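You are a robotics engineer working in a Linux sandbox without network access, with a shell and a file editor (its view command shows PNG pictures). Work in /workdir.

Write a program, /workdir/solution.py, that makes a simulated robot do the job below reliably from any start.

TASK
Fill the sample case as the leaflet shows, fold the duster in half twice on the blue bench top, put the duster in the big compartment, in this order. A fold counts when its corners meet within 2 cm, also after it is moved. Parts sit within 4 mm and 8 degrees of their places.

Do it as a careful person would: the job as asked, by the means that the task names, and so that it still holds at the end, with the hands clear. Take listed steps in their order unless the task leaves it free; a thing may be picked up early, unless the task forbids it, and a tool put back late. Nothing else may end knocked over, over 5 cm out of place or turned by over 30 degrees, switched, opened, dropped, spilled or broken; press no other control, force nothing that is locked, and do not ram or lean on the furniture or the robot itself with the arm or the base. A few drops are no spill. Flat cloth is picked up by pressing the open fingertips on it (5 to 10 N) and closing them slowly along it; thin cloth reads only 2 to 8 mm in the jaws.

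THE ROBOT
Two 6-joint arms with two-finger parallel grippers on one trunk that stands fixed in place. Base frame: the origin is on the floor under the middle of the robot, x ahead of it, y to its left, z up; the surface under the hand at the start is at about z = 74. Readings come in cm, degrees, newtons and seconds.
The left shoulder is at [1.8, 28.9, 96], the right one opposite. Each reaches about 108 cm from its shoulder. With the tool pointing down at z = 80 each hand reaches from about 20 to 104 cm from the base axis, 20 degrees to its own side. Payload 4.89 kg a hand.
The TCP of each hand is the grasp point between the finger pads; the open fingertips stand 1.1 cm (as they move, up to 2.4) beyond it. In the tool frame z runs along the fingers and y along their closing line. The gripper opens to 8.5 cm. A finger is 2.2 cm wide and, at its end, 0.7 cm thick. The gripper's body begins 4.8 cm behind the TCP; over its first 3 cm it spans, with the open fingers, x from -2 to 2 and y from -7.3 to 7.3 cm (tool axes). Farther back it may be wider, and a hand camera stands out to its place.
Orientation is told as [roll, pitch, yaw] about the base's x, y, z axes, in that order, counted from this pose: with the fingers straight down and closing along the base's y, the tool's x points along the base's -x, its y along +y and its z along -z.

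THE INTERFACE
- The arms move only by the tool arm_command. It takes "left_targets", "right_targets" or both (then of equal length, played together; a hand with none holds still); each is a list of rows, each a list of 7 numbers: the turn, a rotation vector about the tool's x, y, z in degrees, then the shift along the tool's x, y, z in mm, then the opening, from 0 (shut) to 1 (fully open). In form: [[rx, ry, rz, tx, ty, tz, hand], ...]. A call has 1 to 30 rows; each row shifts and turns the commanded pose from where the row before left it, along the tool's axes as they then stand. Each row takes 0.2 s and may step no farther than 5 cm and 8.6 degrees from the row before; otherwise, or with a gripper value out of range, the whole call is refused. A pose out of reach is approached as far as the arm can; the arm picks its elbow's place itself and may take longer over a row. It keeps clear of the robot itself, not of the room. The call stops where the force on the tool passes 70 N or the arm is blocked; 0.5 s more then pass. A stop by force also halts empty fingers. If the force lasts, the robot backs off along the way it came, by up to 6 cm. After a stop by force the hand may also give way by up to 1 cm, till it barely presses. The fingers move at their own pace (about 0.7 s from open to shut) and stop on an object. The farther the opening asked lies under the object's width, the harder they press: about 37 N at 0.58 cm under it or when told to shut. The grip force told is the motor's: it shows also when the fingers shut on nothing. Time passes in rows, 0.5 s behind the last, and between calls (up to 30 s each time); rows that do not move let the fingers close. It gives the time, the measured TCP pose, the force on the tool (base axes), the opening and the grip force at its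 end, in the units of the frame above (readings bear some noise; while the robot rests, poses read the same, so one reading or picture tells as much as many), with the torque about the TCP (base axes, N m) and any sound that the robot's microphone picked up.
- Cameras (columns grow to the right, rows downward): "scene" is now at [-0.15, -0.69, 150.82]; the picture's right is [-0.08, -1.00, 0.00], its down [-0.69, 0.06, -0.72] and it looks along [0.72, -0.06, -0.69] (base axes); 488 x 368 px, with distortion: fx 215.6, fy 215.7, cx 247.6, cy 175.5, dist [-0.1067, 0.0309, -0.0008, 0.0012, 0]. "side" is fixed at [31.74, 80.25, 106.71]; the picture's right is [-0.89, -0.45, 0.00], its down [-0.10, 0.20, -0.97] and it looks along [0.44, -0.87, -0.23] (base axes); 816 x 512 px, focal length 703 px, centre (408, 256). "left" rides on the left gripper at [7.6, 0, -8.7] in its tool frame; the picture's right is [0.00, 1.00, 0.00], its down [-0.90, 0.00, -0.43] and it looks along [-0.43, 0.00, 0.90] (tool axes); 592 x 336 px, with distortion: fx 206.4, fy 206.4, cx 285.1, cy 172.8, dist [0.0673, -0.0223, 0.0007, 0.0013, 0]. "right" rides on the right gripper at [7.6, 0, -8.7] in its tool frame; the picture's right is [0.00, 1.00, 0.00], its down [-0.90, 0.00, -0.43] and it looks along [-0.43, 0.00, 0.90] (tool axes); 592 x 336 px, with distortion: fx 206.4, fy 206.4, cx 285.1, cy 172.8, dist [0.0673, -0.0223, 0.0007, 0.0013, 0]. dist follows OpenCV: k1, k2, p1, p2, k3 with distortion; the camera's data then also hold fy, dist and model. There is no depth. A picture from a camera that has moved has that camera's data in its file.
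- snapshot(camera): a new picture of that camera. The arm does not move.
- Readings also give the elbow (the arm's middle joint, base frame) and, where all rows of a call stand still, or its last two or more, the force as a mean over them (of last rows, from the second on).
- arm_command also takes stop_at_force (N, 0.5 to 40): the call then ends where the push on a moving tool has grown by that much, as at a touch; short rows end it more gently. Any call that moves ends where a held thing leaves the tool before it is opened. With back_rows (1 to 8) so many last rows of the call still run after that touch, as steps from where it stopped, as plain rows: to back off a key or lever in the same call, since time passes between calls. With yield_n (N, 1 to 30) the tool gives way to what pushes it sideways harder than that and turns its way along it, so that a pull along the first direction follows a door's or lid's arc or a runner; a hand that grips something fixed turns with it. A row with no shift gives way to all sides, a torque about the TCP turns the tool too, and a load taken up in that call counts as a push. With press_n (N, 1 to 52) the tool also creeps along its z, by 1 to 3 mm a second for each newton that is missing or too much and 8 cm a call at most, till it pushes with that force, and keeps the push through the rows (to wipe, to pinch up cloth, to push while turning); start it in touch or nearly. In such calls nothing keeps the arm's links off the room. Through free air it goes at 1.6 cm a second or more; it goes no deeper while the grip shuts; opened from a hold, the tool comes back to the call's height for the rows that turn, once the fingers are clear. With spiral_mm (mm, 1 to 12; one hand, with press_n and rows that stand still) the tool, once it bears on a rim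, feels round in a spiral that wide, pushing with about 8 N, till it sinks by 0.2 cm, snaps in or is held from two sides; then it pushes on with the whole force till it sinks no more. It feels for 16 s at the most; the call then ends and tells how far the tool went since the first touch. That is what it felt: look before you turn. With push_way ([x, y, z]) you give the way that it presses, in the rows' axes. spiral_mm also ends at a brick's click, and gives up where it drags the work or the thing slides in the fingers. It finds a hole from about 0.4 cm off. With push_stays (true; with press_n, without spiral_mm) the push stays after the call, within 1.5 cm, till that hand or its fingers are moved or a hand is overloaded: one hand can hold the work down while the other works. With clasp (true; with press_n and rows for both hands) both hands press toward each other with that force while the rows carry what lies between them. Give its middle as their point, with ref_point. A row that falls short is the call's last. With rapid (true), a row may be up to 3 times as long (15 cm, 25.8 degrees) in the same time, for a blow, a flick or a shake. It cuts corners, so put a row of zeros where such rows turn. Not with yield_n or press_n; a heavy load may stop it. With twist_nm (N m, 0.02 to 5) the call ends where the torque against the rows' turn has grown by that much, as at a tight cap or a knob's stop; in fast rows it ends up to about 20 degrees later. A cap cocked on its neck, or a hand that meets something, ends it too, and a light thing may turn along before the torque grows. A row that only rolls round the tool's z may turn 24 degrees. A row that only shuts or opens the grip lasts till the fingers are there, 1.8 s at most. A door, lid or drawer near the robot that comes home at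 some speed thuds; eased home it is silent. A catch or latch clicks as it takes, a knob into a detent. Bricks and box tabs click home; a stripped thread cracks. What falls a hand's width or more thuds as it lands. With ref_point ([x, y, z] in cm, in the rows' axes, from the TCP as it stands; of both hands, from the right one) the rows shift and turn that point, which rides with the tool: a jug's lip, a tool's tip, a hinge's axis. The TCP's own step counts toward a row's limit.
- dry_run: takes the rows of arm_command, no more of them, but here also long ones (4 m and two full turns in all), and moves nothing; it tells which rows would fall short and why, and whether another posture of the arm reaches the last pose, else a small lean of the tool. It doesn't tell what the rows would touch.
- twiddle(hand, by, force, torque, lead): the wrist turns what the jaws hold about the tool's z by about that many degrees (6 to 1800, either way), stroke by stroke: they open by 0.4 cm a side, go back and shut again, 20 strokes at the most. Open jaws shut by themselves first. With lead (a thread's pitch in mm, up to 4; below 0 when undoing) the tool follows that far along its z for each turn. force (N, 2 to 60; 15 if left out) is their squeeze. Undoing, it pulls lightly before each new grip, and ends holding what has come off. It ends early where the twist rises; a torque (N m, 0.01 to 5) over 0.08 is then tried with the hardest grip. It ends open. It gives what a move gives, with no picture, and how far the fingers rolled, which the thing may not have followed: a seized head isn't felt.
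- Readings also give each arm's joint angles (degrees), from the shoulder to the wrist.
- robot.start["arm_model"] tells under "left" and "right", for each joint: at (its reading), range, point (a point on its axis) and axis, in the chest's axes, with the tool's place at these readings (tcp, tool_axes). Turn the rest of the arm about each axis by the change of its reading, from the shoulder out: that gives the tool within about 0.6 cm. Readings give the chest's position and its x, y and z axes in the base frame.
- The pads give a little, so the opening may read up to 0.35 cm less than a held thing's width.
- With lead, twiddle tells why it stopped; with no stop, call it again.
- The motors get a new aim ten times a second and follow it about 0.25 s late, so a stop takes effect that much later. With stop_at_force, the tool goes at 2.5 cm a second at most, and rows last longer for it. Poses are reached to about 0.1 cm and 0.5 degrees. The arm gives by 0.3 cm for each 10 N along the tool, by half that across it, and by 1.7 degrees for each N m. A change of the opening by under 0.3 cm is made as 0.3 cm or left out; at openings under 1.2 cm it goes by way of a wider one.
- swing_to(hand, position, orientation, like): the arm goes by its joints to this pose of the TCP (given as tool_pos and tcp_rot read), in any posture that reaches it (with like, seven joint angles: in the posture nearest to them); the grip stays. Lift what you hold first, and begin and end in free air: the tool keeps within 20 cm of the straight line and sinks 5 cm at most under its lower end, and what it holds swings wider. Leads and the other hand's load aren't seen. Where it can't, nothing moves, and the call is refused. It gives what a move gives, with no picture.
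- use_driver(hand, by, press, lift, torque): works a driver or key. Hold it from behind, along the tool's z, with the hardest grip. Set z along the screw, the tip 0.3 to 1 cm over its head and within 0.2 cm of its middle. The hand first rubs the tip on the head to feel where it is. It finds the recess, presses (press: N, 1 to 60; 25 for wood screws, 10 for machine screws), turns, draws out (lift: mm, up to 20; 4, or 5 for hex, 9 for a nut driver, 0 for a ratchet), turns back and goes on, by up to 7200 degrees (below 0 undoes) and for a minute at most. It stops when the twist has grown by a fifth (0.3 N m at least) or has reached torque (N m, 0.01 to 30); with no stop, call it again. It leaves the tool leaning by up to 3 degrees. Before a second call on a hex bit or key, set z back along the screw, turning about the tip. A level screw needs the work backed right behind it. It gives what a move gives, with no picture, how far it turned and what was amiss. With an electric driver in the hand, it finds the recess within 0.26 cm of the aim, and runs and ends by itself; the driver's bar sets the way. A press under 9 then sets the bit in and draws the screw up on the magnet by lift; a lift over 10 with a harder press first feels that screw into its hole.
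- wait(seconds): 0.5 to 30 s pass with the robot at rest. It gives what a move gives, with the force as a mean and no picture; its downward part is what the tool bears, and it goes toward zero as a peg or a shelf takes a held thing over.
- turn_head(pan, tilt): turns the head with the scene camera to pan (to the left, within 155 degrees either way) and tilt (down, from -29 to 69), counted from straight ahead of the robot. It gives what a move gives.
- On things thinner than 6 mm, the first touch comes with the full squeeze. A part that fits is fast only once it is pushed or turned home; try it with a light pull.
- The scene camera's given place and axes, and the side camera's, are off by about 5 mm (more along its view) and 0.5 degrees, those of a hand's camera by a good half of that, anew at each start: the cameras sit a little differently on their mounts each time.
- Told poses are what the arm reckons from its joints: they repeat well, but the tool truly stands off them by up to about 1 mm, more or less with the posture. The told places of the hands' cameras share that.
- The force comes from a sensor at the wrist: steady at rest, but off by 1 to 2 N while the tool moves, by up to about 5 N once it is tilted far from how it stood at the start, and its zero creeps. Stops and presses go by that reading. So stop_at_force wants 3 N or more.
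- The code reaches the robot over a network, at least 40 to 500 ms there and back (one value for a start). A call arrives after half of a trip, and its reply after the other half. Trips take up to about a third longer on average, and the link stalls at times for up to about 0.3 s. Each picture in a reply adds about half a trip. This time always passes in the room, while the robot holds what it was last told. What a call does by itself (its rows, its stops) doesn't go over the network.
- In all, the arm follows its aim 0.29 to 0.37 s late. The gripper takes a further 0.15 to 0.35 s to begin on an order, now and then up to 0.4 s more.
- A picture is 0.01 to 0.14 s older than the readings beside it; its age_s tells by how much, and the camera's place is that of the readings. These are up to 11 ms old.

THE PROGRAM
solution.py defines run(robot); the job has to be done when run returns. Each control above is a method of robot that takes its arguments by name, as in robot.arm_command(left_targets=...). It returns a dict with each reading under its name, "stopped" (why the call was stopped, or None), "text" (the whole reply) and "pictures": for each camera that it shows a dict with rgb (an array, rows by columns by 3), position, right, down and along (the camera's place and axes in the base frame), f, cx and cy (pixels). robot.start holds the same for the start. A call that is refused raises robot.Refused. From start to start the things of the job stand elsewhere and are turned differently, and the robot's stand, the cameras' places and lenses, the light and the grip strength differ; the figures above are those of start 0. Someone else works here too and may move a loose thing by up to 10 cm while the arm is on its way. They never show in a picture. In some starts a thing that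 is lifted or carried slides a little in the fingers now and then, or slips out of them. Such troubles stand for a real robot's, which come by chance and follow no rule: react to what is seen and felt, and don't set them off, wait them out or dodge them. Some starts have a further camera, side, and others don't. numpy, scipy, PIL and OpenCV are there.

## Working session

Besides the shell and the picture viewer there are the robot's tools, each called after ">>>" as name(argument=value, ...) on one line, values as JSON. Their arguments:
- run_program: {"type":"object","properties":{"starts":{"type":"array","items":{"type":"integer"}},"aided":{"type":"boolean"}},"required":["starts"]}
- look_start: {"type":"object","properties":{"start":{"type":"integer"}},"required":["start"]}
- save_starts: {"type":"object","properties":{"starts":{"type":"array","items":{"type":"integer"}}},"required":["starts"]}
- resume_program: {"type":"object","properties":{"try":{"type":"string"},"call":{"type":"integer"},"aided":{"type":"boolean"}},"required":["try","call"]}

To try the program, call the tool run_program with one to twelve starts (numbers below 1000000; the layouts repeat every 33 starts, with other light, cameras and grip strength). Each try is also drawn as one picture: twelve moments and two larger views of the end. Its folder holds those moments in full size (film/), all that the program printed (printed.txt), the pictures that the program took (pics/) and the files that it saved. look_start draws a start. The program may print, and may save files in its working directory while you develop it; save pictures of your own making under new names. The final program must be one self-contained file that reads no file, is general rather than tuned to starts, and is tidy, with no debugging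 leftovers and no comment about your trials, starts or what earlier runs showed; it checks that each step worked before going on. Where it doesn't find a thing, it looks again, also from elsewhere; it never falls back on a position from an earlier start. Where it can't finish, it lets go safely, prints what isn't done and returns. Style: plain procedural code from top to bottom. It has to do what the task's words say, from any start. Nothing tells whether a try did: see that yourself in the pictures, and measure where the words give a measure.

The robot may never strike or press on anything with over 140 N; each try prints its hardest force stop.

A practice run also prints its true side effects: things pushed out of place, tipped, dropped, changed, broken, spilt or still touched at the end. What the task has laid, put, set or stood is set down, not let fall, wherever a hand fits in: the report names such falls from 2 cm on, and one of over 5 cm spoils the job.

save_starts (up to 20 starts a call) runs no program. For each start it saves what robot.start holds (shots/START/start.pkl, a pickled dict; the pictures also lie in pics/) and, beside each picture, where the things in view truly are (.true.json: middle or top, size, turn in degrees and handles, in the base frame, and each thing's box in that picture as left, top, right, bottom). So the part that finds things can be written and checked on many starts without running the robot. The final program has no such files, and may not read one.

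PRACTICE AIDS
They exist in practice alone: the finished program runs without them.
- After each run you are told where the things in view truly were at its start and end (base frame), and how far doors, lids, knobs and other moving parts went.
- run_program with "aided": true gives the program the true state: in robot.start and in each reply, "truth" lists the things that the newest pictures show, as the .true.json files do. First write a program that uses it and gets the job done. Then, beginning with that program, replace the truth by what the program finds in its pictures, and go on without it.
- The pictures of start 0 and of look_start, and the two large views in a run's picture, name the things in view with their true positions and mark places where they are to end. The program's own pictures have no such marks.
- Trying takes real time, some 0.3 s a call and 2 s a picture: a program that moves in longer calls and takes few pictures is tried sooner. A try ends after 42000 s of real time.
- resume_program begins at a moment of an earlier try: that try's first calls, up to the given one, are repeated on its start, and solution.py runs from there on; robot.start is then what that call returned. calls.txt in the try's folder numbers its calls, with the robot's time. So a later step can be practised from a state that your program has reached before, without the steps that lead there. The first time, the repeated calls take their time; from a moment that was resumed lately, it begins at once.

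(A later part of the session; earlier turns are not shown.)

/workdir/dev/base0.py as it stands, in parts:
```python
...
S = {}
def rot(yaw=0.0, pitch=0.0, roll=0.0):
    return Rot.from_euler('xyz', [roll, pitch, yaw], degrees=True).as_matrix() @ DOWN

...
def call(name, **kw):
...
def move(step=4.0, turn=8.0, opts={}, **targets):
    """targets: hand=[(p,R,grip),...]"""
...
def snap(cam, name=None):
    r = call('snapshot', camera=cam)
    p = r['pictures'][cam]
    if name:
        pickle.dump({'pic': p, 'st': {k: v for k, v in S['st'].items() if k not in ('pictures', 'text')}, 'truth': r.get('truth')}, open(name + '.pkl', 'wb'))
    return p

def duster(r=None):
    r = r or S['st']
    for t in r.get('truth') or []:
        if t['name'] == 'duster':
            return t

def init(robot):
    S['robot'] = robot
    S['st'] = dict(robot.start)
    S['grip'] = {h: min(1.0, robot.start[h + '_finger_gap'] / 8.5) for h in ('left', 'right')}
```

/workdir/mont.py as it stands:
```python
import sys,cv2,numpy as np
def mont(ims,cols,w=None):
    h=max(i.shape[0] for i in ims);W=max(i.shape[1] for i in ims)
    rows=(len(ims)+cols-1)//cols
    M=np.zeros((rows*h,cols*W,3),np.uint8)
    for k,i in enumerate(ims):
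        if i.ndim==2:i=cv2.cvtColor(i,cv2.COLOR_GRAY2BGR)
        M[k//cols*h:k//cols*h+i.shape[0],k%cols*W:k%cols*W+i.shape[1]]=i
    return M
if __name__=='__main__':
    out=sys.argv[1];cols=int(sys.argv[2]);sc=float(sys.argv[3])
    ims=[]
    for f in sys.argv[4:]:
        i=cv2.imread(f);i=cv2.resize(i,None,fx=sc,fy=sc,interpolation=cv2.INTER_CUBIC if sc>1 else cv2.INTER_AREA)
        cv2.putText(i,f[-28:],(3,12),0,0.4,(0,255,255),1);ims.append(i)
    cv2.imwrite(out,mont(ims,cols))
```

View /workdir/tmp/a.png

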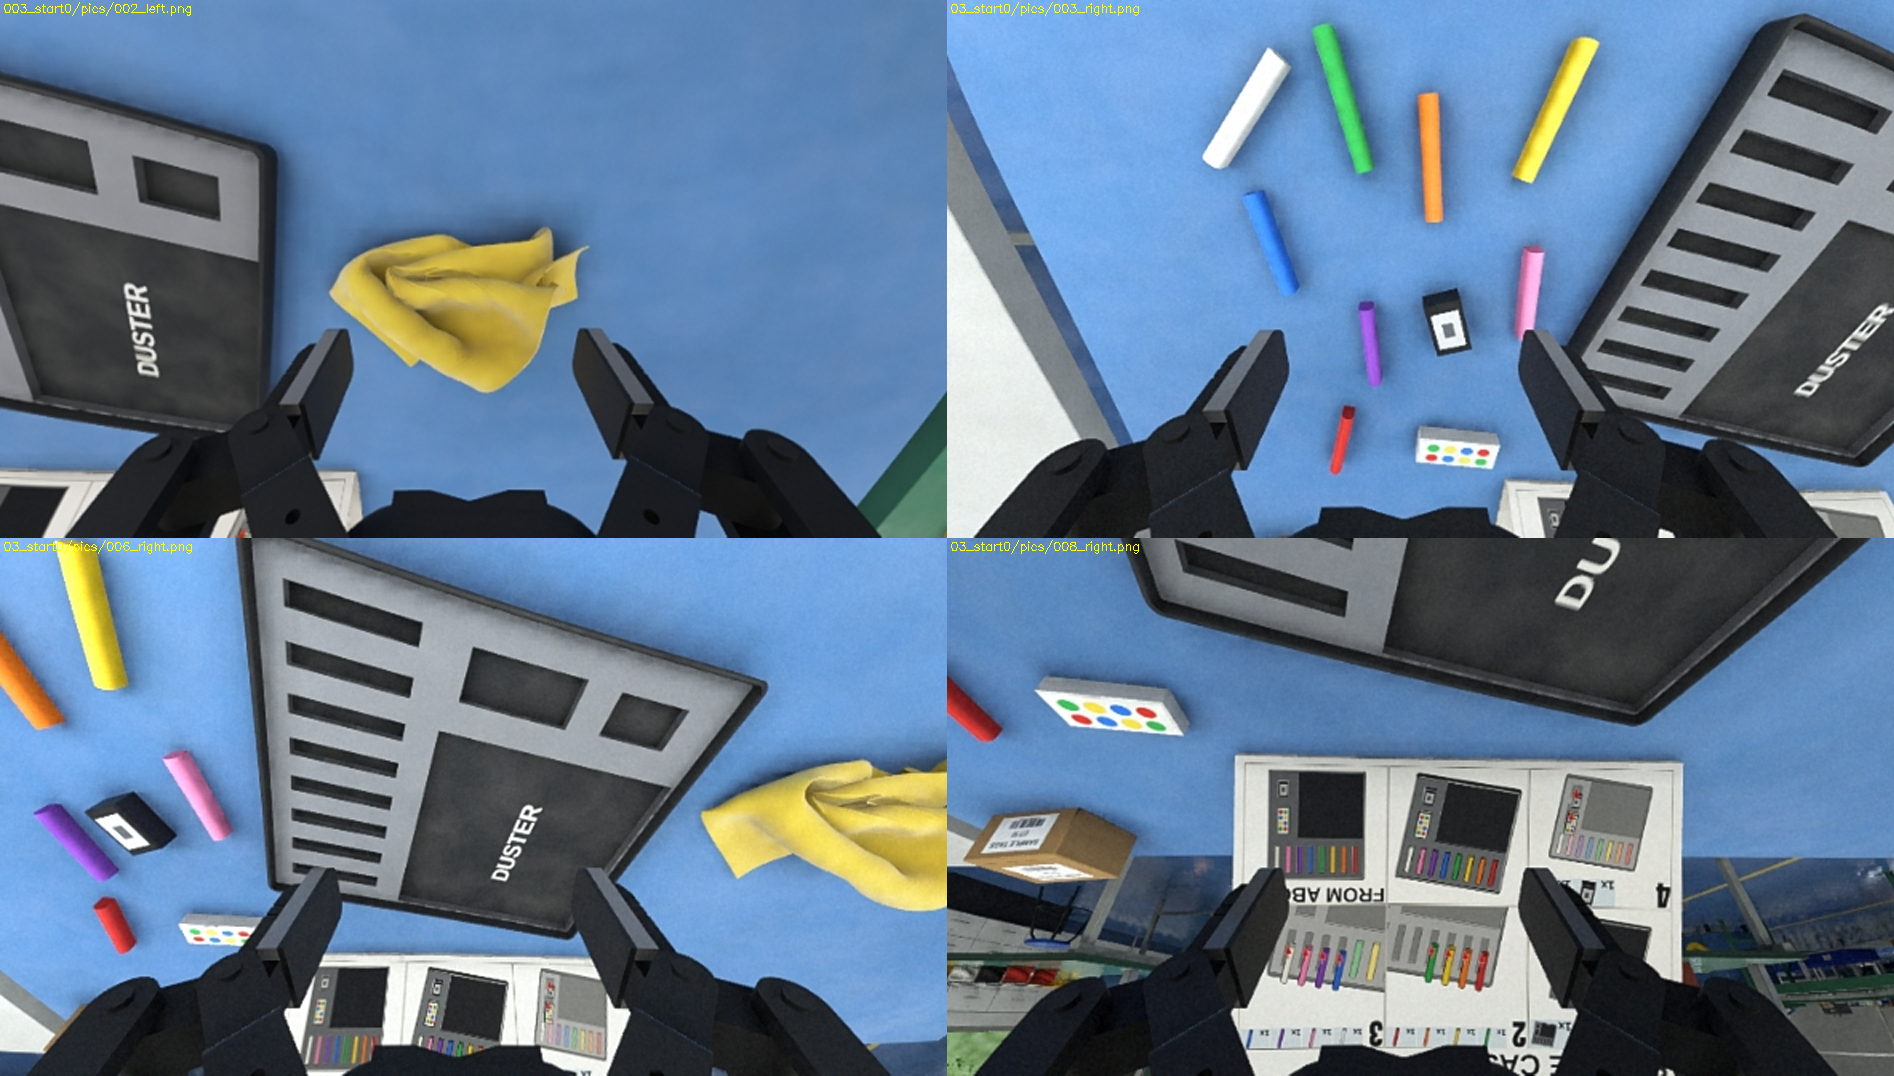

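```bash
cd /workdir; cat > dev/e2.py <<'E'
def rep(tag,h='left'):
    st=S['st']; d=duster()
    print(tag, st['time_s'], st[h+'_tool_pos'], st[h+'_wrist_force'], st[h+'_finger_gap'], st[h+'_grip_force'], st['stopped'], d and (d['own_corners'], d['lies_open']))
def run(robot):
    init(robot); S['verbose']=True
    d=duster()
    c=np.array(d['own_corners'][2])
    print(c)
    cen=np.array(d['centre'])
    u=(cen-c)[:2];u/=np.linalg.norm(u)
    g=c[:2]+u*1.5
    move(left=[((g[0],g[1],84),rot(0),0.5),((g[0],g[1],78),rot(0),0.5)]); rep('above')
    snap('left')
    move(left=[((g[0],g[1],74),None,0.5)],step=1,opts=dict(stop_at_force=4)); rep('touch')
    call('arm_command',left_targets=[[0,0,0,0,0,0,o] for o in np.linspace(0.5,0,8)]+[[0,0,0,0,0,0,0]]*2,press_n=7); S['grip']['left']=0; rep('pinch')
    snap('left')
    move(left=[((g[0],g[1],95),None,0),((75,45,122),None,0)]); rep('lift')
    snap('left');snap('scene');snap('side')
    call('wait',seconds=1); rep('wait')
    move(left=[((68,45,112),None,0),((90,45,90),None,0),((97,45,78),None,0)],step=2); rep('drag')
    snap('scene');snap('side')
    move(left=[(None,None,0.6)]);
    move(left=[((80,45,100),None,1)]); rep('done')
    snap('left')
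E
cat dev/base0.py dev/e2.py > solution.py
```

```text
(no output)
```

>>> run_program(starts=[0,1,3,4], aided=true)

```text
start 0: the program ran to its end; ended at 31 s after 16 calls; force stops 0; side effects: none; picture: runs/004_start0/film.png
truly, at the start (base frame, cm): sample case middle [81.7, 0.9, 75.1], turned 165.0 degrees; neon sample middle [98.4, -38.3, 74.8], turned -103.0 degrees; neon sample middle [71.1, -30.1, 74.8], turned -85.0 degrees; neon sample middle [68.4, -22.5, 74.8], turned -107.0 degrees; neon sample middle [67.7, -35.6, 74.8], turned -75.0 degrees; neon sample middle [77.1, -41.9, 74.8], turned 101.0 degrees; neon sample middle [86.5, -34.9, 74.8], turned -86.0 degrees; neon sample middle [81.4, -21.8, 74.8], turned -87.0 degrees; neon sample middle [68.2, -42.1, 74.8], turned 48.0 degrees; remote middle [99.2, -26.6, 74.8], turned 173.0 degrees; battery pack middle [83.9, -28.3, 75.1], turned 105.0 degrees; duster middle [82.5, 32.8, 76.4], its own corners [[78.6, 42.4, 76.4], [83.4, 36.8, 74.1], [91.5, 28.5, 74.5], [81.4, 40.2, 76.4]], 20% lying open; blue bench top top [94.0, 10.0, 74.0], turned -90.0 degrees; big compartment top [87.2, 5.7, 74.5], turned 165.0 degrees
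truly, at the end (base frame, cm): sample case middle [81.7, 0.9, 75.1], turned 165.0 degrees; neon sample middle [98.4, -38.3, 74.8], turned -103.0 degrees; neon sample middle [71.1, -30.1, 74.8], turned -85.0 degrees; neon sample middle [68.4, -22.5, 74.8], turned -107.0 degrees; neon sample middle [67.7, -35.6, 74.8], turned -75.0 degrees; neon sample middle [77.1, -41.9, 74.8], turned 101.0 degrees; neon sample middle [86.5, -34.9, 74.8], turned -86.0 degrees; neon sample middle [81.4, -21.8, 74.8], turned -87.0 degrees; neon sample middle [68.2, -42.1, 74.8], turned 48.0 degrees; remote middle [99.2, -26.6, 74.8], turned 173.0 degrees; battery pack middle [83.9, -28.3, 75.1], turned 105.0 degrees; duster middle [77.7, 45.9, 75.0], its own corners [[67.6, 45.4, 74.2], [72.0, 45.8, 74.1], [98.6, 43.8, 74.7], [80.8, 46.6, 74.1]], 45% lying open; blue bench top top [94.0, 10.0, 74.0], turned -90.0 degrees; big compartment top [87.2, 5.7, 74.5], turned 165.0 degrees
[91.5 28.5 74.5]
>> arm_command real 10.4 sim 3.7 stopped None []
above 3.7 [90.1, 29.24, 78.02] [0.0, 0.3, 0.3] 4.25 0.1 None ([[78.6, 42.4, 76.4], [83.4, 36.8, 74.1], [91.5, 28.5, 74.5], [81.4, 40.2, 76.4]], 0.2)
>> snapshot real 2.3 sim None stopped None ['left']
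>> arm_command real 11.8 sim 6.1 stopped stopped in row 4 (left hand): the force on the tool changed by as much as was asked; the commanded pose now lies on the row's line, as far along as the tool got []
touch 6.1 [90.12, 29.13, 76.41] [-0.4, 0.0, 1.4] 4.25 0.2 stopped in row 4 (left hand): the force on the tool changed by as much as was asked; the commanded pose now lies on the row's line, as far along as the tool got ([[78.6, 42.4, 76.4], [83.4, 36.8, 74.1], [91.5, 28.1, 74.2], [81.4, 40.2, 76.4]], 0.2)
>> arm_command real 57.3 sim 10.9 stopped None []
pinch 10.9 [90.17, 29.15, 76.58] [-0.6, -1.5, 7.2] 0.24 36.5 None ([[78.5, 42.4, 76.4], [83.4, 36.8, 74.1], [91.5, 29.2, 75.0], [81.4, 40.2, 76.4]], 0.19)
>> snapshot real 4.9 sim None stopped None ['left']
>> arm_command real 42.7 sim 15.1 stopped None []
lift 15.1 [74.8, 44.88, 121.61] [-0.2, 0.0, -0.2] 0.24 36.6 None ([[71.3, 45.3, 81.5], [74.2, 45.5, 93.9], [76.2, 44.9, 120.0], [77.0, 42.3, 95.4]], 0.11)
>> snapshot real 4.0 sim None stopped None ['left']
>> snapshot real 5.9 sim None stopped None ['scene']
>> snapshot real 5.8 sim None stopped None ['side']
>> wait real 16.6 sim 18.4 stopped None []
wait 18.4 [74.82, 44.86, 121.6] [0.1, -0.1, -0.4] 0.24 36.8 None ([[72.8, 44.5, 81.4], [73.3, 44.9, 93.8], [76.2, 44.9, 120.0], [75.7, 41.3, 95.4]], 0.11)
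>> arm_command real 67.1 sim 25.1 stopped None []
drag 25.1 [97.12, 45.05, 78.1] [0.0, 0.2, 0.0] 0.24 37.1 None ([[67.6, 45.5, 74.1], [72.1, 45.8, 74.1], [98.5, 45.0, 76.5], [80.7, 46.6, 74.1]], 0.42)
>> snapshot real 4.5 sim None stopped None ['scene']
>> snapshot real 5.1 sim None stopped None ['side']
>> arm_command real 14.7 sim 27.9 stopped None []
>> arm_command real 5.6 sim 30.3 stopped None []
done 30.3 [79.96, 45.02, 99.98] [0.0, 0.3, 0.4] 8.47 0.1 None ([[67.6, 45.4, 74.2], [72.0, 45.8, 74.1], [98.6, 43.8, 74.7], [80.8, 46.6, 74.1]], 0.45)
>> snapshot real 1.9 sim None stopped None ['left']

start 1: the program ran to its end; ended at 28 s after 16 calls; force stops 0; side effects: none; picture: runs/004_start1/film.png
truly, at the start (base frame, cm): sample case middle [77.6, 3.5, 75.1], turned 176.0 degrees; neon sample middle [106.2, -37.5, 74.8], turned -39.0 degrees; neon sample middle [78.2, -33.3, 74.8], turned -77.0 degrees; neon sample middle [69.3, -25.0, 74.8], turned 166.0 degrees; neon sample middle [81.8, -22.6, 74.8], turned 151.0 degrees; neon sample middle [67.6, -36.5, 74.8], turned -81.0 degrees; neon sample middle [63.5, -21.5, 74.8], turned -4.0 degrees; neon sample middle [74.1, -21.3, 74.8], turned 178.0 degrees; neon sample middle [99.1, -30.0, 74.8], turned -103.0 degrees; remote middle [94.3, -20.1, 74.8], turned 164.0 degrees; battery pack middle [90.4, -39.3, 75.1], turned 70.0 degrees; duster middle [82.9, 30.2, 75.7], its own corners [[76.9, 37.6, 76.3], [81.6, 33.3, 74.1], [95.3, 25.2, 74.1], [80.9, 38.0, 76.2]], 27% lying open; blue bench top top [94.0, 10.0, 74.0], turned -90.0 degrees; big compartment top [82.1, 9.2, 74.5], turned 176.0 degrees
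truly, at the end (base frame, cm): sample case middle [77.6, 3.5, 75.1], turned 176.0 degrees; neon sample middle [106.2, -37.5, 74.8], turned -39.0 degrees; neon sample middle [78.2, -33.3, 74.8], turned -77.0 degrees; neon sample middle [69.3, -25.0, 74.8], turned 166.0 degrees; neon sample middle [81.8, -22.6, 74.8], turned 151.0 degrees; neon sample middle [67.6, -36.5, 74.8], turned -81.0 degrees; neon sample middle [63.5, -21.5, 74.8], turned -4.0 degrees; neon sample middle [74.1, -21.3, 74.8], turned 178.0 degrees; neon sample middle [99.1, -30.0, 74.8], turned -103.0 degrees; remote middle [94.3, -20.1, 74.8], turned 164.0 degrees; battery pack middle [90.4, -39.3, 75.1], turned 70.0 degrees; duster middle [80.8, 45.0, 75.1], its own corners [[68.2, 46.4, 74.1], [77.1, 37.6, 75.5], [98.5, 42.3, 74.1], [75.8, 53.1, 74.2]], 36% lying open; blue bench top top [94.0, 10.0, 74.0], turned -90.0 degrees; big compartment top [82.1, 9.2, 74.5], turned 176.0 degrees
[95.3 25.2 74.1]
>> arm_command real 12.6 sim 3.6 stopped None []
above 3.6 [93.92, 25.83, 78.0] [0.1, -0.3, 0.3] 4.24 0.0 None ([[76.9, 37.6, 76.3], [81.6, 33.3, 74.1], [95.3, 25.2, 74.1], [80.9, 38.0, 76.2]], 0.27)
>> snapshot real 3.1 sim None stopped None ['left']
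>> arm_command real 17.0 sim 5.8 stopped stopped in row 4 (left hand): the force on the tool changed by as much as was asked; the commanded pose now lies on the row's line, as far along as the tool got []
touch 5.8 [93.97, 25.82, 76.27] [-0.3, 0.4, 1.6] 4.24 0.5 stopped in row 4 (left hand): the force on the tool changed by as much as was asked; the commanded pose now lies on the row's line, as far along as the tool got ([[76.9, 37.6, 76.3], [81.6, 33.3, 74.1], [95.8, 22.9, 74.1], [80.9, 38.0, 76.2]], 0.29)
>> arm_command real 41.0 sim 9.6 stopped None []
pinch 9.6 [93.97, 25.82, 76.43] [0.4, 0.1, 6.6] 0.24 40.6 None ([[77.0, 37.7, 76.0], [81.6, 33.3, 74.1], [95.8, 24.8, 74.0], [81.1, 38.2, 76.0]], 0.28)
>> snapshot real 4.1 sim None stopped None ['left']
>> arm_command real 45.1 sim 13.8 stopped None []
lift 13.8 [74.99, 44.84, 121.47] [0.3, -0.1, -0.6] 0.24 40.4 None ([[70.7, 45.8, 84.4], [74.1, 43.3, 95.7], [76.7, 44.2, 118.1], [66.9, 51.2, 97.8]], 0.12)
>> snapshot real 4.1 sim None stopped None ['left']
>> snapshot real 4.6 sim None stopped None ['scene']
>> snapshot real 4.4 sim None stopped None ['side']
>> wait real 17.5 sim 16.5 stopped None []
wait 16.5 [74.99, 44.82, 121.49] [0.3, -0.3, -0.4] 0.24 40.8 None ([[72.2, 44.7, 84.3], [74.7, 42.7, 95.8], [76.7, 44.1, 118.1], [67.6, 50.8, 97.5]], 0.12)
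>> arm_command real 67.3 sim 23.4 stopped None []
drag 23.4 [96.94, 45.11, 77.97] [0.1, 0.2, -0.1] 0.24 40.9 None ([[68.2, 46.4, 74.1], [77.1, 37.6, 75.5], [98.7, 44.5, 74.6], [75.8, 53.1, 74.1]], 0.32)
>> snapshot real 4.5 sim None stopped None ['scene']
>> snapshot real 4.9 sim None stopped None ['side']
>> arm_command real 13.5 sim 25.8 stopped None []
>> arm_command real 7.7 sim 28.1 stopped None []
done 28.1 [80.01, 44.97, 99.99] [0.0, 0.0, -0.3] 8.52 0.1 None ([[68.2, 46.4, 74.1], [77.1, 37.6, 75.5], [98.5, 42.3, 74.1], [75.8, 53.1, 74.2]], 0.36)
>> snapshot real 1.7 sim None stopped None ['left']

start 3: the program ran to its end; ended at 28 s after 16 calls; force stops 0; side effects: none; picture: runs/004_start3/film.png
truly, at the start (base frame, cm): sample case middle [83.3, 12.6, 75.1], turned -93.0 degrees; neon sample middle [85.8, -15.9, 74.8], turned -173.0 degrees; neon sample middle [70.5, -18.9, 74.8], turned 154.0 degrees; neon sample middle [64.4, -6.1, 74.8], turned -92.0 degrees; neon sample middle [83.0, -24.7, 74.8], turned -101.0 degrees; neon sample middle [67.6, -30.8, 74.8], turned 65.0 degrees; neon sample middle [71.5, -39.5, 74.8], turned 4.0 degrees; neon sample middle [74.0, -8.4, 74.8], turned -96.0 degrees; neon sample middle [78.2, -28.4, 74.8], turned -88.0 degrees; remote middle [93.4, -17.0, 74.8], turned 14.0 degrees; battery pack middle [88.1, -32.9, 75.1], turned 134.0 degrees; duster middle [77.5, 35.8, 75.7], its own corners [[72.0, 44.6, 74.7], [77.5, 39.4, 74.1], [86.7, 32.3, 74.1], [81.7, 45.0, 74.3]], 25% lying open; blue bench top top [94.0, 20.0, 74.0], turned -90.0 degrees; big compartment top [77.5, 16.9, 74.5], turned -93.0 degrees
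truly, at the end (base frame, cm): sample case middle [83.3, 12.6, 75.1], turned -93.0 degrees; neon sample middle [85.8, -15.9, 74.8], turned -173.0 degrees; neon sample middle [70.5, -18.9, 74.8], turned 154.0 degrees; neon sample middle [64.4, -6.1, 74.8], turned -92.0 degrees; neon sample middle [83.0, -24.7, 74.8], turned -101.0 degrees; neon sample middle [67.6, -30.8, 74.8], turned 65.0 degrees; neon sample middle [71.5, -39.5, 74.8], turned 4.0 degrees; neon sample middle [74.0, -8.4, 74.8], turned -96.0 degrees; neon sample middle [78.2, -28.4, 74.8], turned -88.0 degrees; remote middle [93.4, -17.0, 74.8], turned 14.0 degrees; battery pack middle [88.1, -32.9, 75.1], turned 134.0 degrees; duster middle [83.6, 46.0, 75.5], its own corners [[69.8, 43.2, 74.1], [71.9, 43.8, 74.4], [98.3, 45.0, 74.1], [86.7, 43.4, 74.1]], 33% lying open; blue bench top top [94.0, 20.0, 74.0], turned -90.0 degrees; big compartment top [77.5, 16.9, 74.5], turned -93.0 degrees
[86.7 32.3 74.1]
>> arm_command real 12.2 sim 3.1 stopped None []
above 3.1 [85.27, 32.87, 77.95] [0.6, 0.0, -0.3] 4.2 0.0 None ([[72.0, 44.6, 74.7], [77.5, 39.4, 74.1], [86.9, 32.5, 74.1], [81.7, 45.0, 74.3]], 0.25)
>> snapshot real 4.0 sim None stopped None ['left']
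>> arm_command real 21.4 sim 5.4 stopped stopped in row 3 (left hand): the force on the tool changed by as much as was asked; the commanded pose now lies on the row's line, as far along as the tool got []
touch 5.4 [85.33, 32.84, 76.4] [0.3, 0.8, 1.4] 4.23 0.0 stopped in row 3 (left hand): the force on the tool changed by as much as was asked; the commanded pose now lies on the row's line, as far along as the tool got ([[72.0, 44.6, 74.7], [77.5, 39.4, 74.1], [87.1, 32.7, 74.1], [81.7, 45.0, 74.3]], 0.25)
>> arm_command real 49.6 sim 9.0 stopped None []
pinch 9.0 [85.37, 32.85, 76.6] [-0.7, 0.1, 7.2] 0.95 21.5 None ([[72.0, 44.6, 74.7], [77.5, 39.4, 74.1], [87.3, 32.7, 74.8], [81.7, 45.0, 74.1]], 0.24)
>> snapshot real 4.9 sim None stopped None ['left']
>> arm_command real 48.9 sim 12.9 stopped None []
lift 12.9 [75.06, 45.12, 121.63] [0.1, -0.2, -1.0] 0.81 17.8 None ([[70.8, 47.7, 88.8], [68.1, 43.1, 96.7], [76.9, 45.0, 120.0], [73.6, 41.6, 102.6]], 0.1)
>> snapshot real 5.0 sim None stopped None ['left']
>> snapshot real 5.8 sim None stopped None ['scene']
>> snapshot real 5.1 sim None stopped None ['side']
>> wait real 22.1 sim 15.8 stopped None []
wait 15.8 [75.06, 45.11, 121.62] [-0.4, -0.5, -1.0] 0.81 17.8 None ([[72.0, 46.0, 88.7], [68.3, 42.5, 96.7], [76.9, 44.9, 119.9], [74.4, 41.6, 102.6]], 0.11)
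>> arm_command real 76.5 sim 22.5 stopped None []
drag 22.5 [96.85, 44.99, 77.95] [0.3, -0.3, 0.3] 0.76 18.3 None ([[69.8, 43.2, 74.1], [71.9, 43.8, 74.4], [98.7, 44.8, 76.3], [86.7, 43.4, 74.1]], 0.3)
>> snapshot real 4.5 sim None stopped None ['scene']
>> snapshot real 6.0 sim None stopped None ['side']
>> arm_command real 15.1 sim 25.0 stopped None []
>> arm_command real 6.1 sim 27.4 stopped None []
done 27.4 [80.01, 45.07, 100.03] [0.3, -0.3, -0.5] 8.51 0.1 None ([[69.8, 43.2, 74.1], [71.9, 43.8, 74.4], [98.3, 45.0, 74.1], [86.7, 43.4, 74.1]], 0.33)
>> snapshot real 1.8 sim None stopped None ['left']

start 4: the program ran to its end; ended at 26 s after 16 calls; force stops 0; side effects: none; picture: runs/004_start4/film.png
truly, at the start (base frame, cm): sample case middle [79.9, 1.5, 75.1], turned 82.0 degrees; neon sample middle [79.0, -20.0, 74.8], turned -79.0 degrees; neon sample middle [65.3, -30.4, 74.8], turned -87.0 degrees; neon sample middle [72.6, -25.0, 74.8], turned 96.0 degrees; neon sample middle [77.4, -42.8, 74.8], turned -88.0 degrees; neon sample middle [64.5, -39.6, 74.8], turned -57.0 degrees; neon sample middle [73.6, -33.4, 74.8], turned 157.0 degrees; neon sample middle [95.9, -20.1, 74.8], turned 42.0 degrees; neon sample middle [63.5, -23.4, 74.8], turned 179.0 degrees; remote middle [86.8, -33.4, 74.8], turned -107.0 degrees; battery pack middle [103.0, -29.0, 75.1], turned -63.0 degrees; duster middle [77.2, 32.3, 75.7], its own corners [[69.1, 39.5, 75.6], [76.3, 36.0, 74.1], [87.4, 28.3, 74.6], [77.7, 42.0, 74.1]], 27% lying open; blue bench top top [94.0, 10.0, 74.0], turned -90.0 degrees; big compartment top [85.3, -3.3, 74.5], turned 82.0 degrees
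truly, at the end (base frame, cm): sample case middle [79.9, 1.5, 75.1], turned 82.0 degrees; neon sample middle [79.0, -20.0, 74.8], turned -79.0 degrees; neon sample middle [65.3, -30.4, 74.8], turned -87.0 degrees; neon sample middle [72.6, -25.0, 74.8], turned 96.0 degrees; neon sample middle [77.4, -42.8, 74.8], turned -88.0 degrees; neon sample middle [64.5, -39.6, 74.8], turned -57.0 degrees; neon sample middle [73.6, -33.4, 74.8], turned 157.0 degrees; neon sample middle [95.9, -20.1, 74.8], turned 42.0 degrees; neon sample middle [63.5, -23.4, 74.8], turned 179.0 degrees; remote middle [86.8, -33.4, 74.8], turned -107.0 degrees; battery pack middle [103.0, -29.0, 75.1], turned -63.0 degrees; duster middle [79.2, 44.0, 75.0], its own corners [[68.7, 43.7, 74.2], [71.0, 36.9, 74.2], [98.3, 44.9, 74.2], [79.0, 52.9, 74.1]], 34% lying open; blue bench top top [94.0, 10.0, 74.0], turned -90.0 degrees; big compartment top [85.3, -3.3, 74.5], turned 82.0 degrees
[87.4 28.3 74.6]
>> arm_command real 8.6 sim 2.6 stopped None []
above 2.6 [86.03, 28.86, 78.0] [0.0, 0.0, 0.4] 4.19 0.0 None ([[69.1, 39.5, 75.6], [76.3, 36.0, 74.1], [87.4, 28.3, 74.6], [77.7, 42.0, 74.1]], 0.27)
>> snapshot real 1.8 sim None stopped None ['left']
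>> arm_command real 12.9 sim 4.5 stopped stopped in row 4 (left hand): the force on the tool changed by as much as was asked; the commanded pose now lies on the row's line, as far along as the tool got []
touch 4.5 [86.04, 28.86, 76.39] [0.3, 0.5, 1.2] 4.19 0.4 stopped in row 4 (left hand): the force on the tool changed by as much as was asked; the commanded pose now lies on the row's line, as far along as the tool got ([[69.1, 39.5, 75.6], [76.3, 36.0, 74.1], [87.4, 28.3, 74.2], [77.7, 42.0, 74.1]], 0.27)
>> arm_command real 36.0 sim 8.3 stopped None []
pinch 8.3 [86.03, 28.81, 76.55] [-1.0, 0.2, 7.8] 0.2 26.0 None ([[69.1, 39.4, 75.6], [76.3, 36.0, 74.1], [86.4, 28.8, 75.5], [78.0, 42.1, 74.2]], 0.27)
>> snapshot real 3.2 sim None stopped None ['left']
>> arm_command real 39.1 sim 12.1 stopped None []
lift 12.1 [75.11, 44.85, 121.75] [-0.2, -0.2, -0.4] 0.2 25.5 None ([[72.8, 46.1, 81.1], [72.5, 43.2, 91.6], [75.5, 44.8, 120.7], [67.0, 53.1, 96.3]], 0.11)
>> snapshot real 2.6 sim None stopped None ['left']
>> snapshot real 3.2 sim None stopped None ['scene']
>> snapshot real 3.3 sim None stopped None ['side']
>> wait real 13.4 sim 14.4 stopped None []
wait 14.4 [75.13, 44.84, 121.73] [0.0, -0.2, -0.4] 0.2 25.5 None ([[73.8, 43.9, 81.1], [72.6, 41.8, 91.6], [75.5, 44.8, 120.6], [68.5, 52.5, 95.7]], 0.11)
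>> arm_command real 62.6 sim 21.2 stopped None []
drag 21.2 [96.85, 45.08, 77.88] [-0.5, 0.2, 0.5] 0.2 26.2 None ([[68.7, 43.7, 74.2], [71.0, 36.9, 74.2], [97.3, 45.0, 76.8], [79.0, 52.9, 74.1]], 0.32)
>> snapshot real 3.1 sim None stopped None ['scene']
>> snapshot real 3.0 sim None stopped None ['side']
>> arm_command real 12.6 sim 23.5 stopped None []
>> arm_command real 5.8 sim 25.7 stopped None []
done 25.7 [80.08, 44.97, 100.03] [0.0, 0.1, -0.3] 8.51 0.2 None ([[68.7, 43.7, 74.2], [71.0, 36.9, 74.2], [98.3, 44.9, 74.2], [79.0, 52.9, 74.1]], 0.34)
>> snapshot real 1.4 sim None stopped None ['left']
```

```bash
cd /workdir; ls runs/004_start0/pics | grep png | tr '\n' ' '; python3 - <<'E'
import cv2,glob,numpy as np
from mont import mont
ims=[]
for s in (0,1,3,4):
    for n in ('005_left','007_left','009_side','016_left'):
        i=cv2.imread(f'runs/004_start{s}/pics/{n}.png')
        i=cv2.resize(i,(500,int(i.shape[0]*500/i.shape[1])),interpolation=cv2.INTER_AREA)
        ims.append(i)
cv2.imwrite('tmp/a.png',mont(ims,4))
E
```

```text
000_left.png 000_right.png 000_scene.png 000_side.png 002_left.png 006_left.png 009_left.png 010_scene.png 011_side.png 015_scene.png 016_side.png 019_left.png [ WARN:0@0.037] global loadsave.cpp:275 findDecoder imread_('runs/004_start0/pics/005_left.png'): can't open/read file: check file path/integrity
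Traceback (most recent call last):
  File "<stdin>", line 7, in <module>
AttributeError: 'NoneType' object has no attribute 'shape'
```

View /workdir/tmp/a.png

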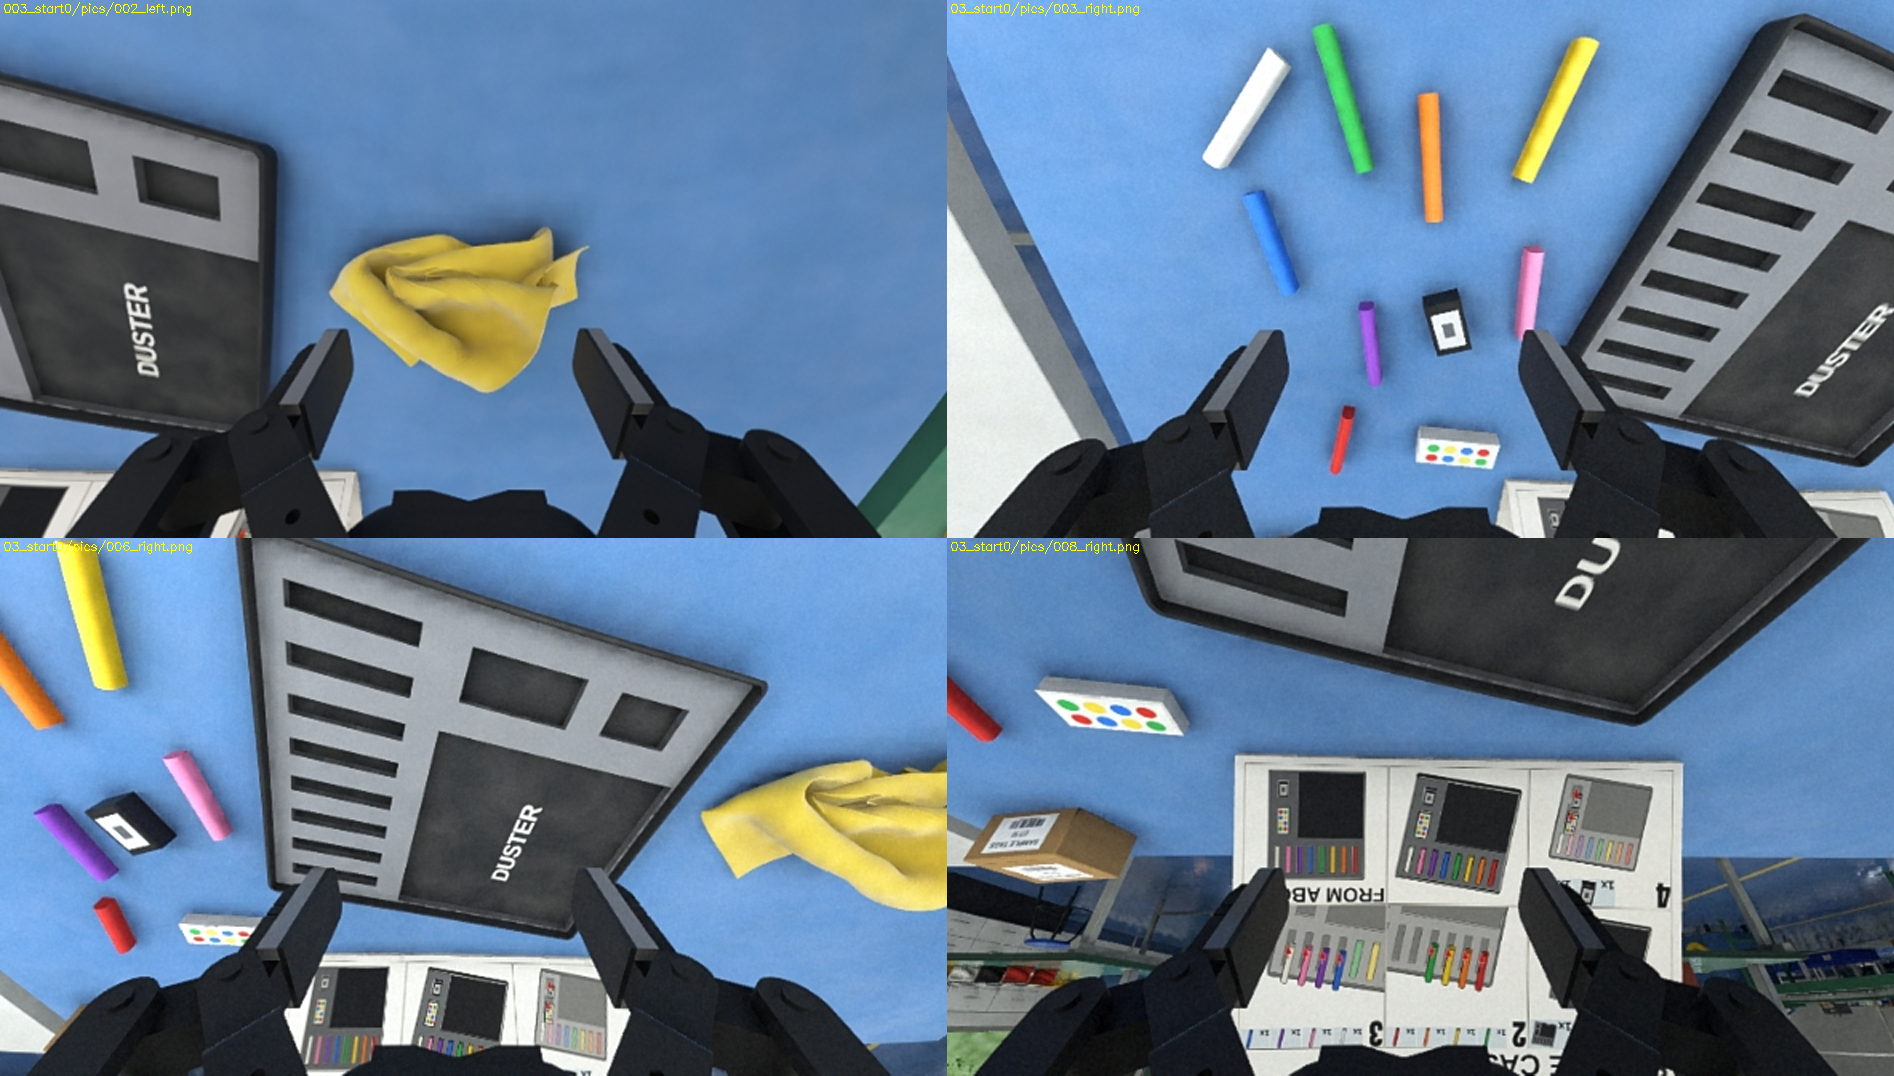

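```bash
cd /workdir; python3 - <<'E'
import cv2,glob,numpy as np
from mont import mont
ims=[]
for s in (0,1,3,4):
    for n in ('006_left','009_left','011_side','019_left'):
        i=cv2.imread(f'runs/004_start{s}/pics/{n}.png')
        i=cv2.resize(i,(480,int(i.shape[0]*480/i.shape[1])),interpolation=cv2.INTER_AREA)
        ims.append(i)
cv2.imwrite('tmp/a.png',mont(ims,4))
E
```

```text
[ WARN:0@0.314] global loadsave.cpp:275 findDecoder imread_('runs/004_start4/pics/009_left.png'): can't open/read file: check file path/integrity
Traceback (most recent call last):
  File "<stdin>", line 7, in <module>
AttributeError: 'NoneType' object has no attribute 'shape'
```

View /workdir/tmp/a.png

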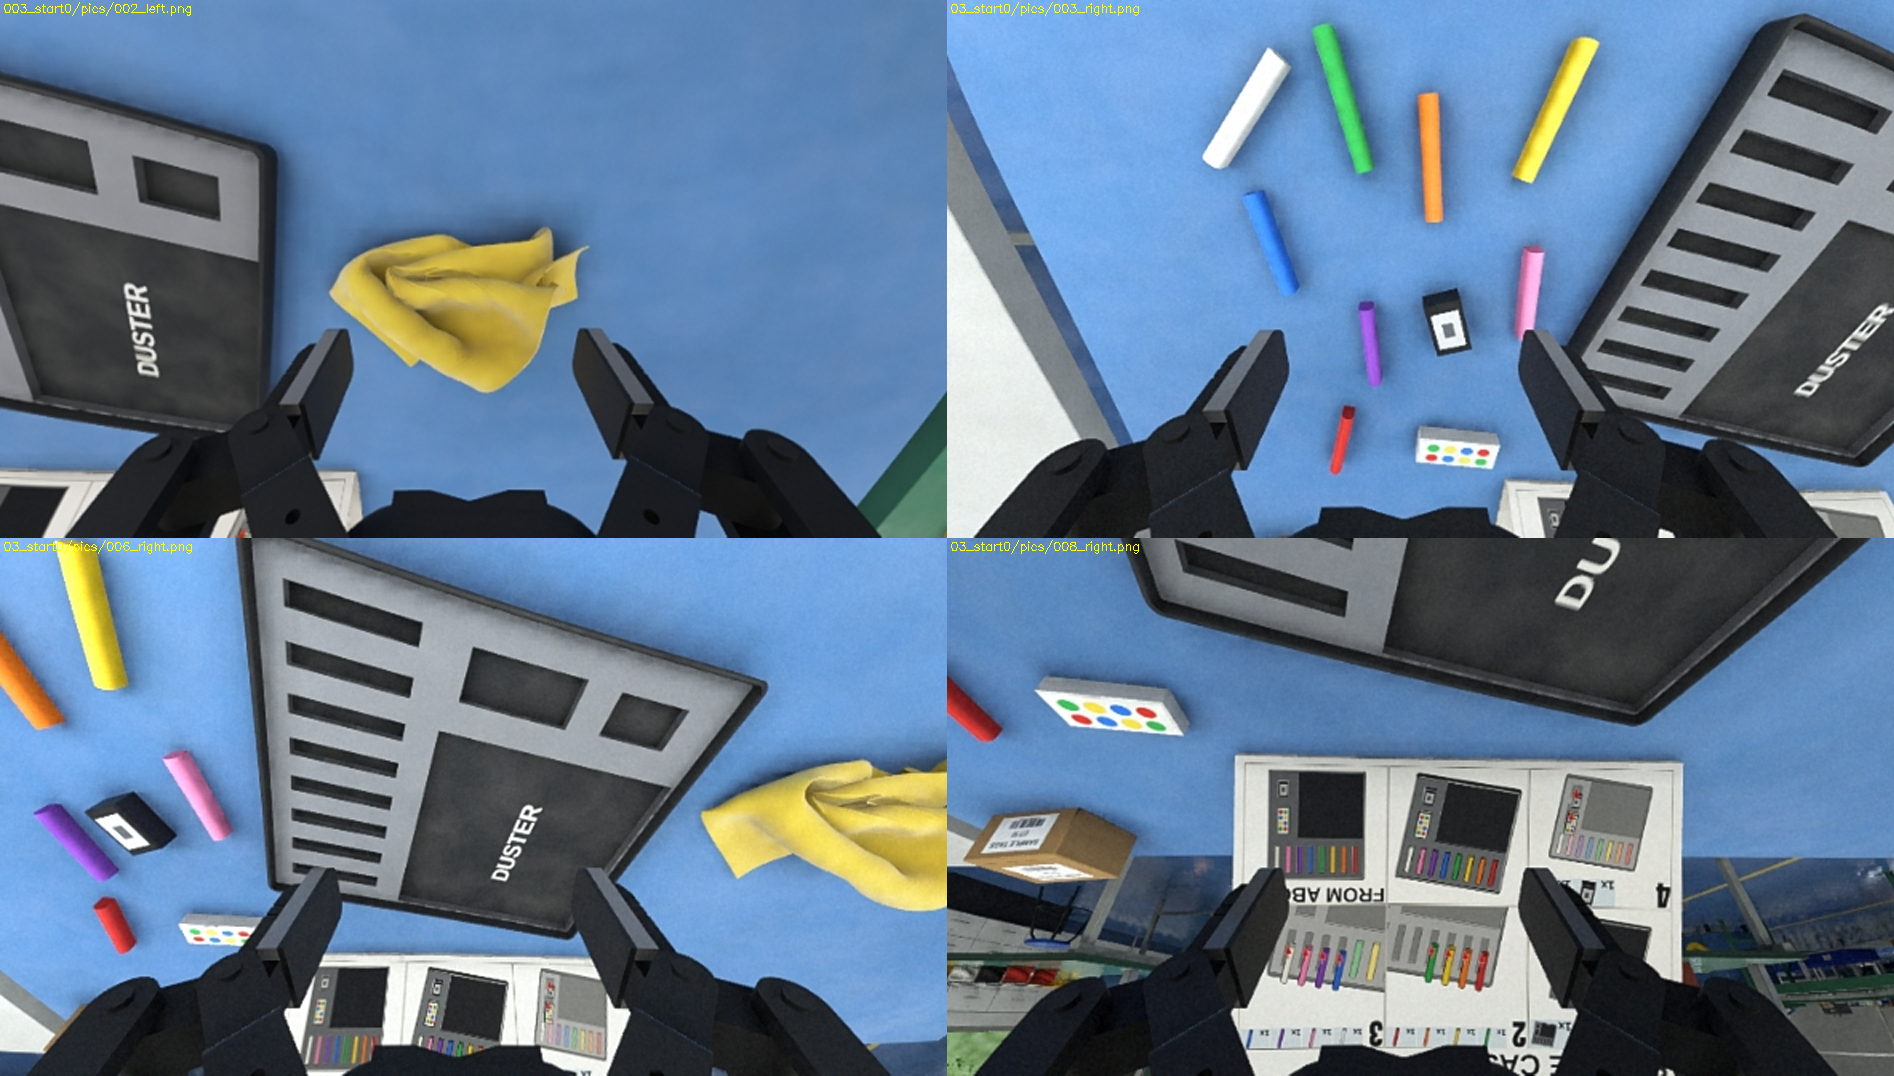

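```bash
cd /workdir; cat > vw.py <<'E'
# usage: vw.py out cols width idxlist run1 run2 ...   (idx among the pictures taken after the start; 'all' or python slices)
import sys,cv2,glob,os,numpy as np
from mont import mont
out,cols,w,idx=sys.argv[1],int(sys.argv[2]),int(sys.argv[3]),sys.argv[4]
if os.path.exists(out): os.remove(out)
ims=[]
for r in sys.argv[5:]:
    fs=[f for f in sorted(glob.glob(f'{r}/pics/*.png')) if not os.path.basename(f).startswith('000')]
    sel=[]
    for t in idx.split(','):
        if t=='all': sel+=fs
        elif ':' in t: sel+=fs[slice(*[int(x) if x else None for x in t.split(':')])]
        elif -len(fs)<=int(t)<len(fs): sel.append(fs[int(t)])
        else: sel.append(None)
    for f in sel:
        if f is None: ims.append(np.zeros((10,w,3),np.uint8)); continue
        i=cv2.imread(f); i=cv2.resize(i,(w,int(i.shape[0]*w/i.shape[1])),interpolation=cv2.INTER_AREA if w<i.shape[1] else cv2.INTER_CUBIC)
        cv2.putText(i,os.path.basename(r)+' '+os.path.basename(f)[:-4],(3,12),0,0.4,(0,0,255),1); ims.append(i)
cv2.imwrite(out,mont(ims,cols)); print(len(ims))
E
python3 vw.py tmp/a.png 4 480 1,2,4,7 runs/004_start{0,1,3,4}; cat runs/004_start0/calls.txt | tr '\n' ';'
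```

```text
16
1 3.7 s arm_command;2 4.0 s snapshot;3 6.1 s arm_command;4 10.9 s arm_command;5 11.2 s snapshot;6 15.1 s arm_command;7 15.4 s snapshot;8 15.9 s snapshot;9 16.4 s snapshot;10 18.4 s wait;11 25.1 s arm_command;12 25.4 s snapshot;13 25.9 s snapshot;14 27.9 s arm_command;15 30.3 s arm_command;16 30.6 s snapshot;
```

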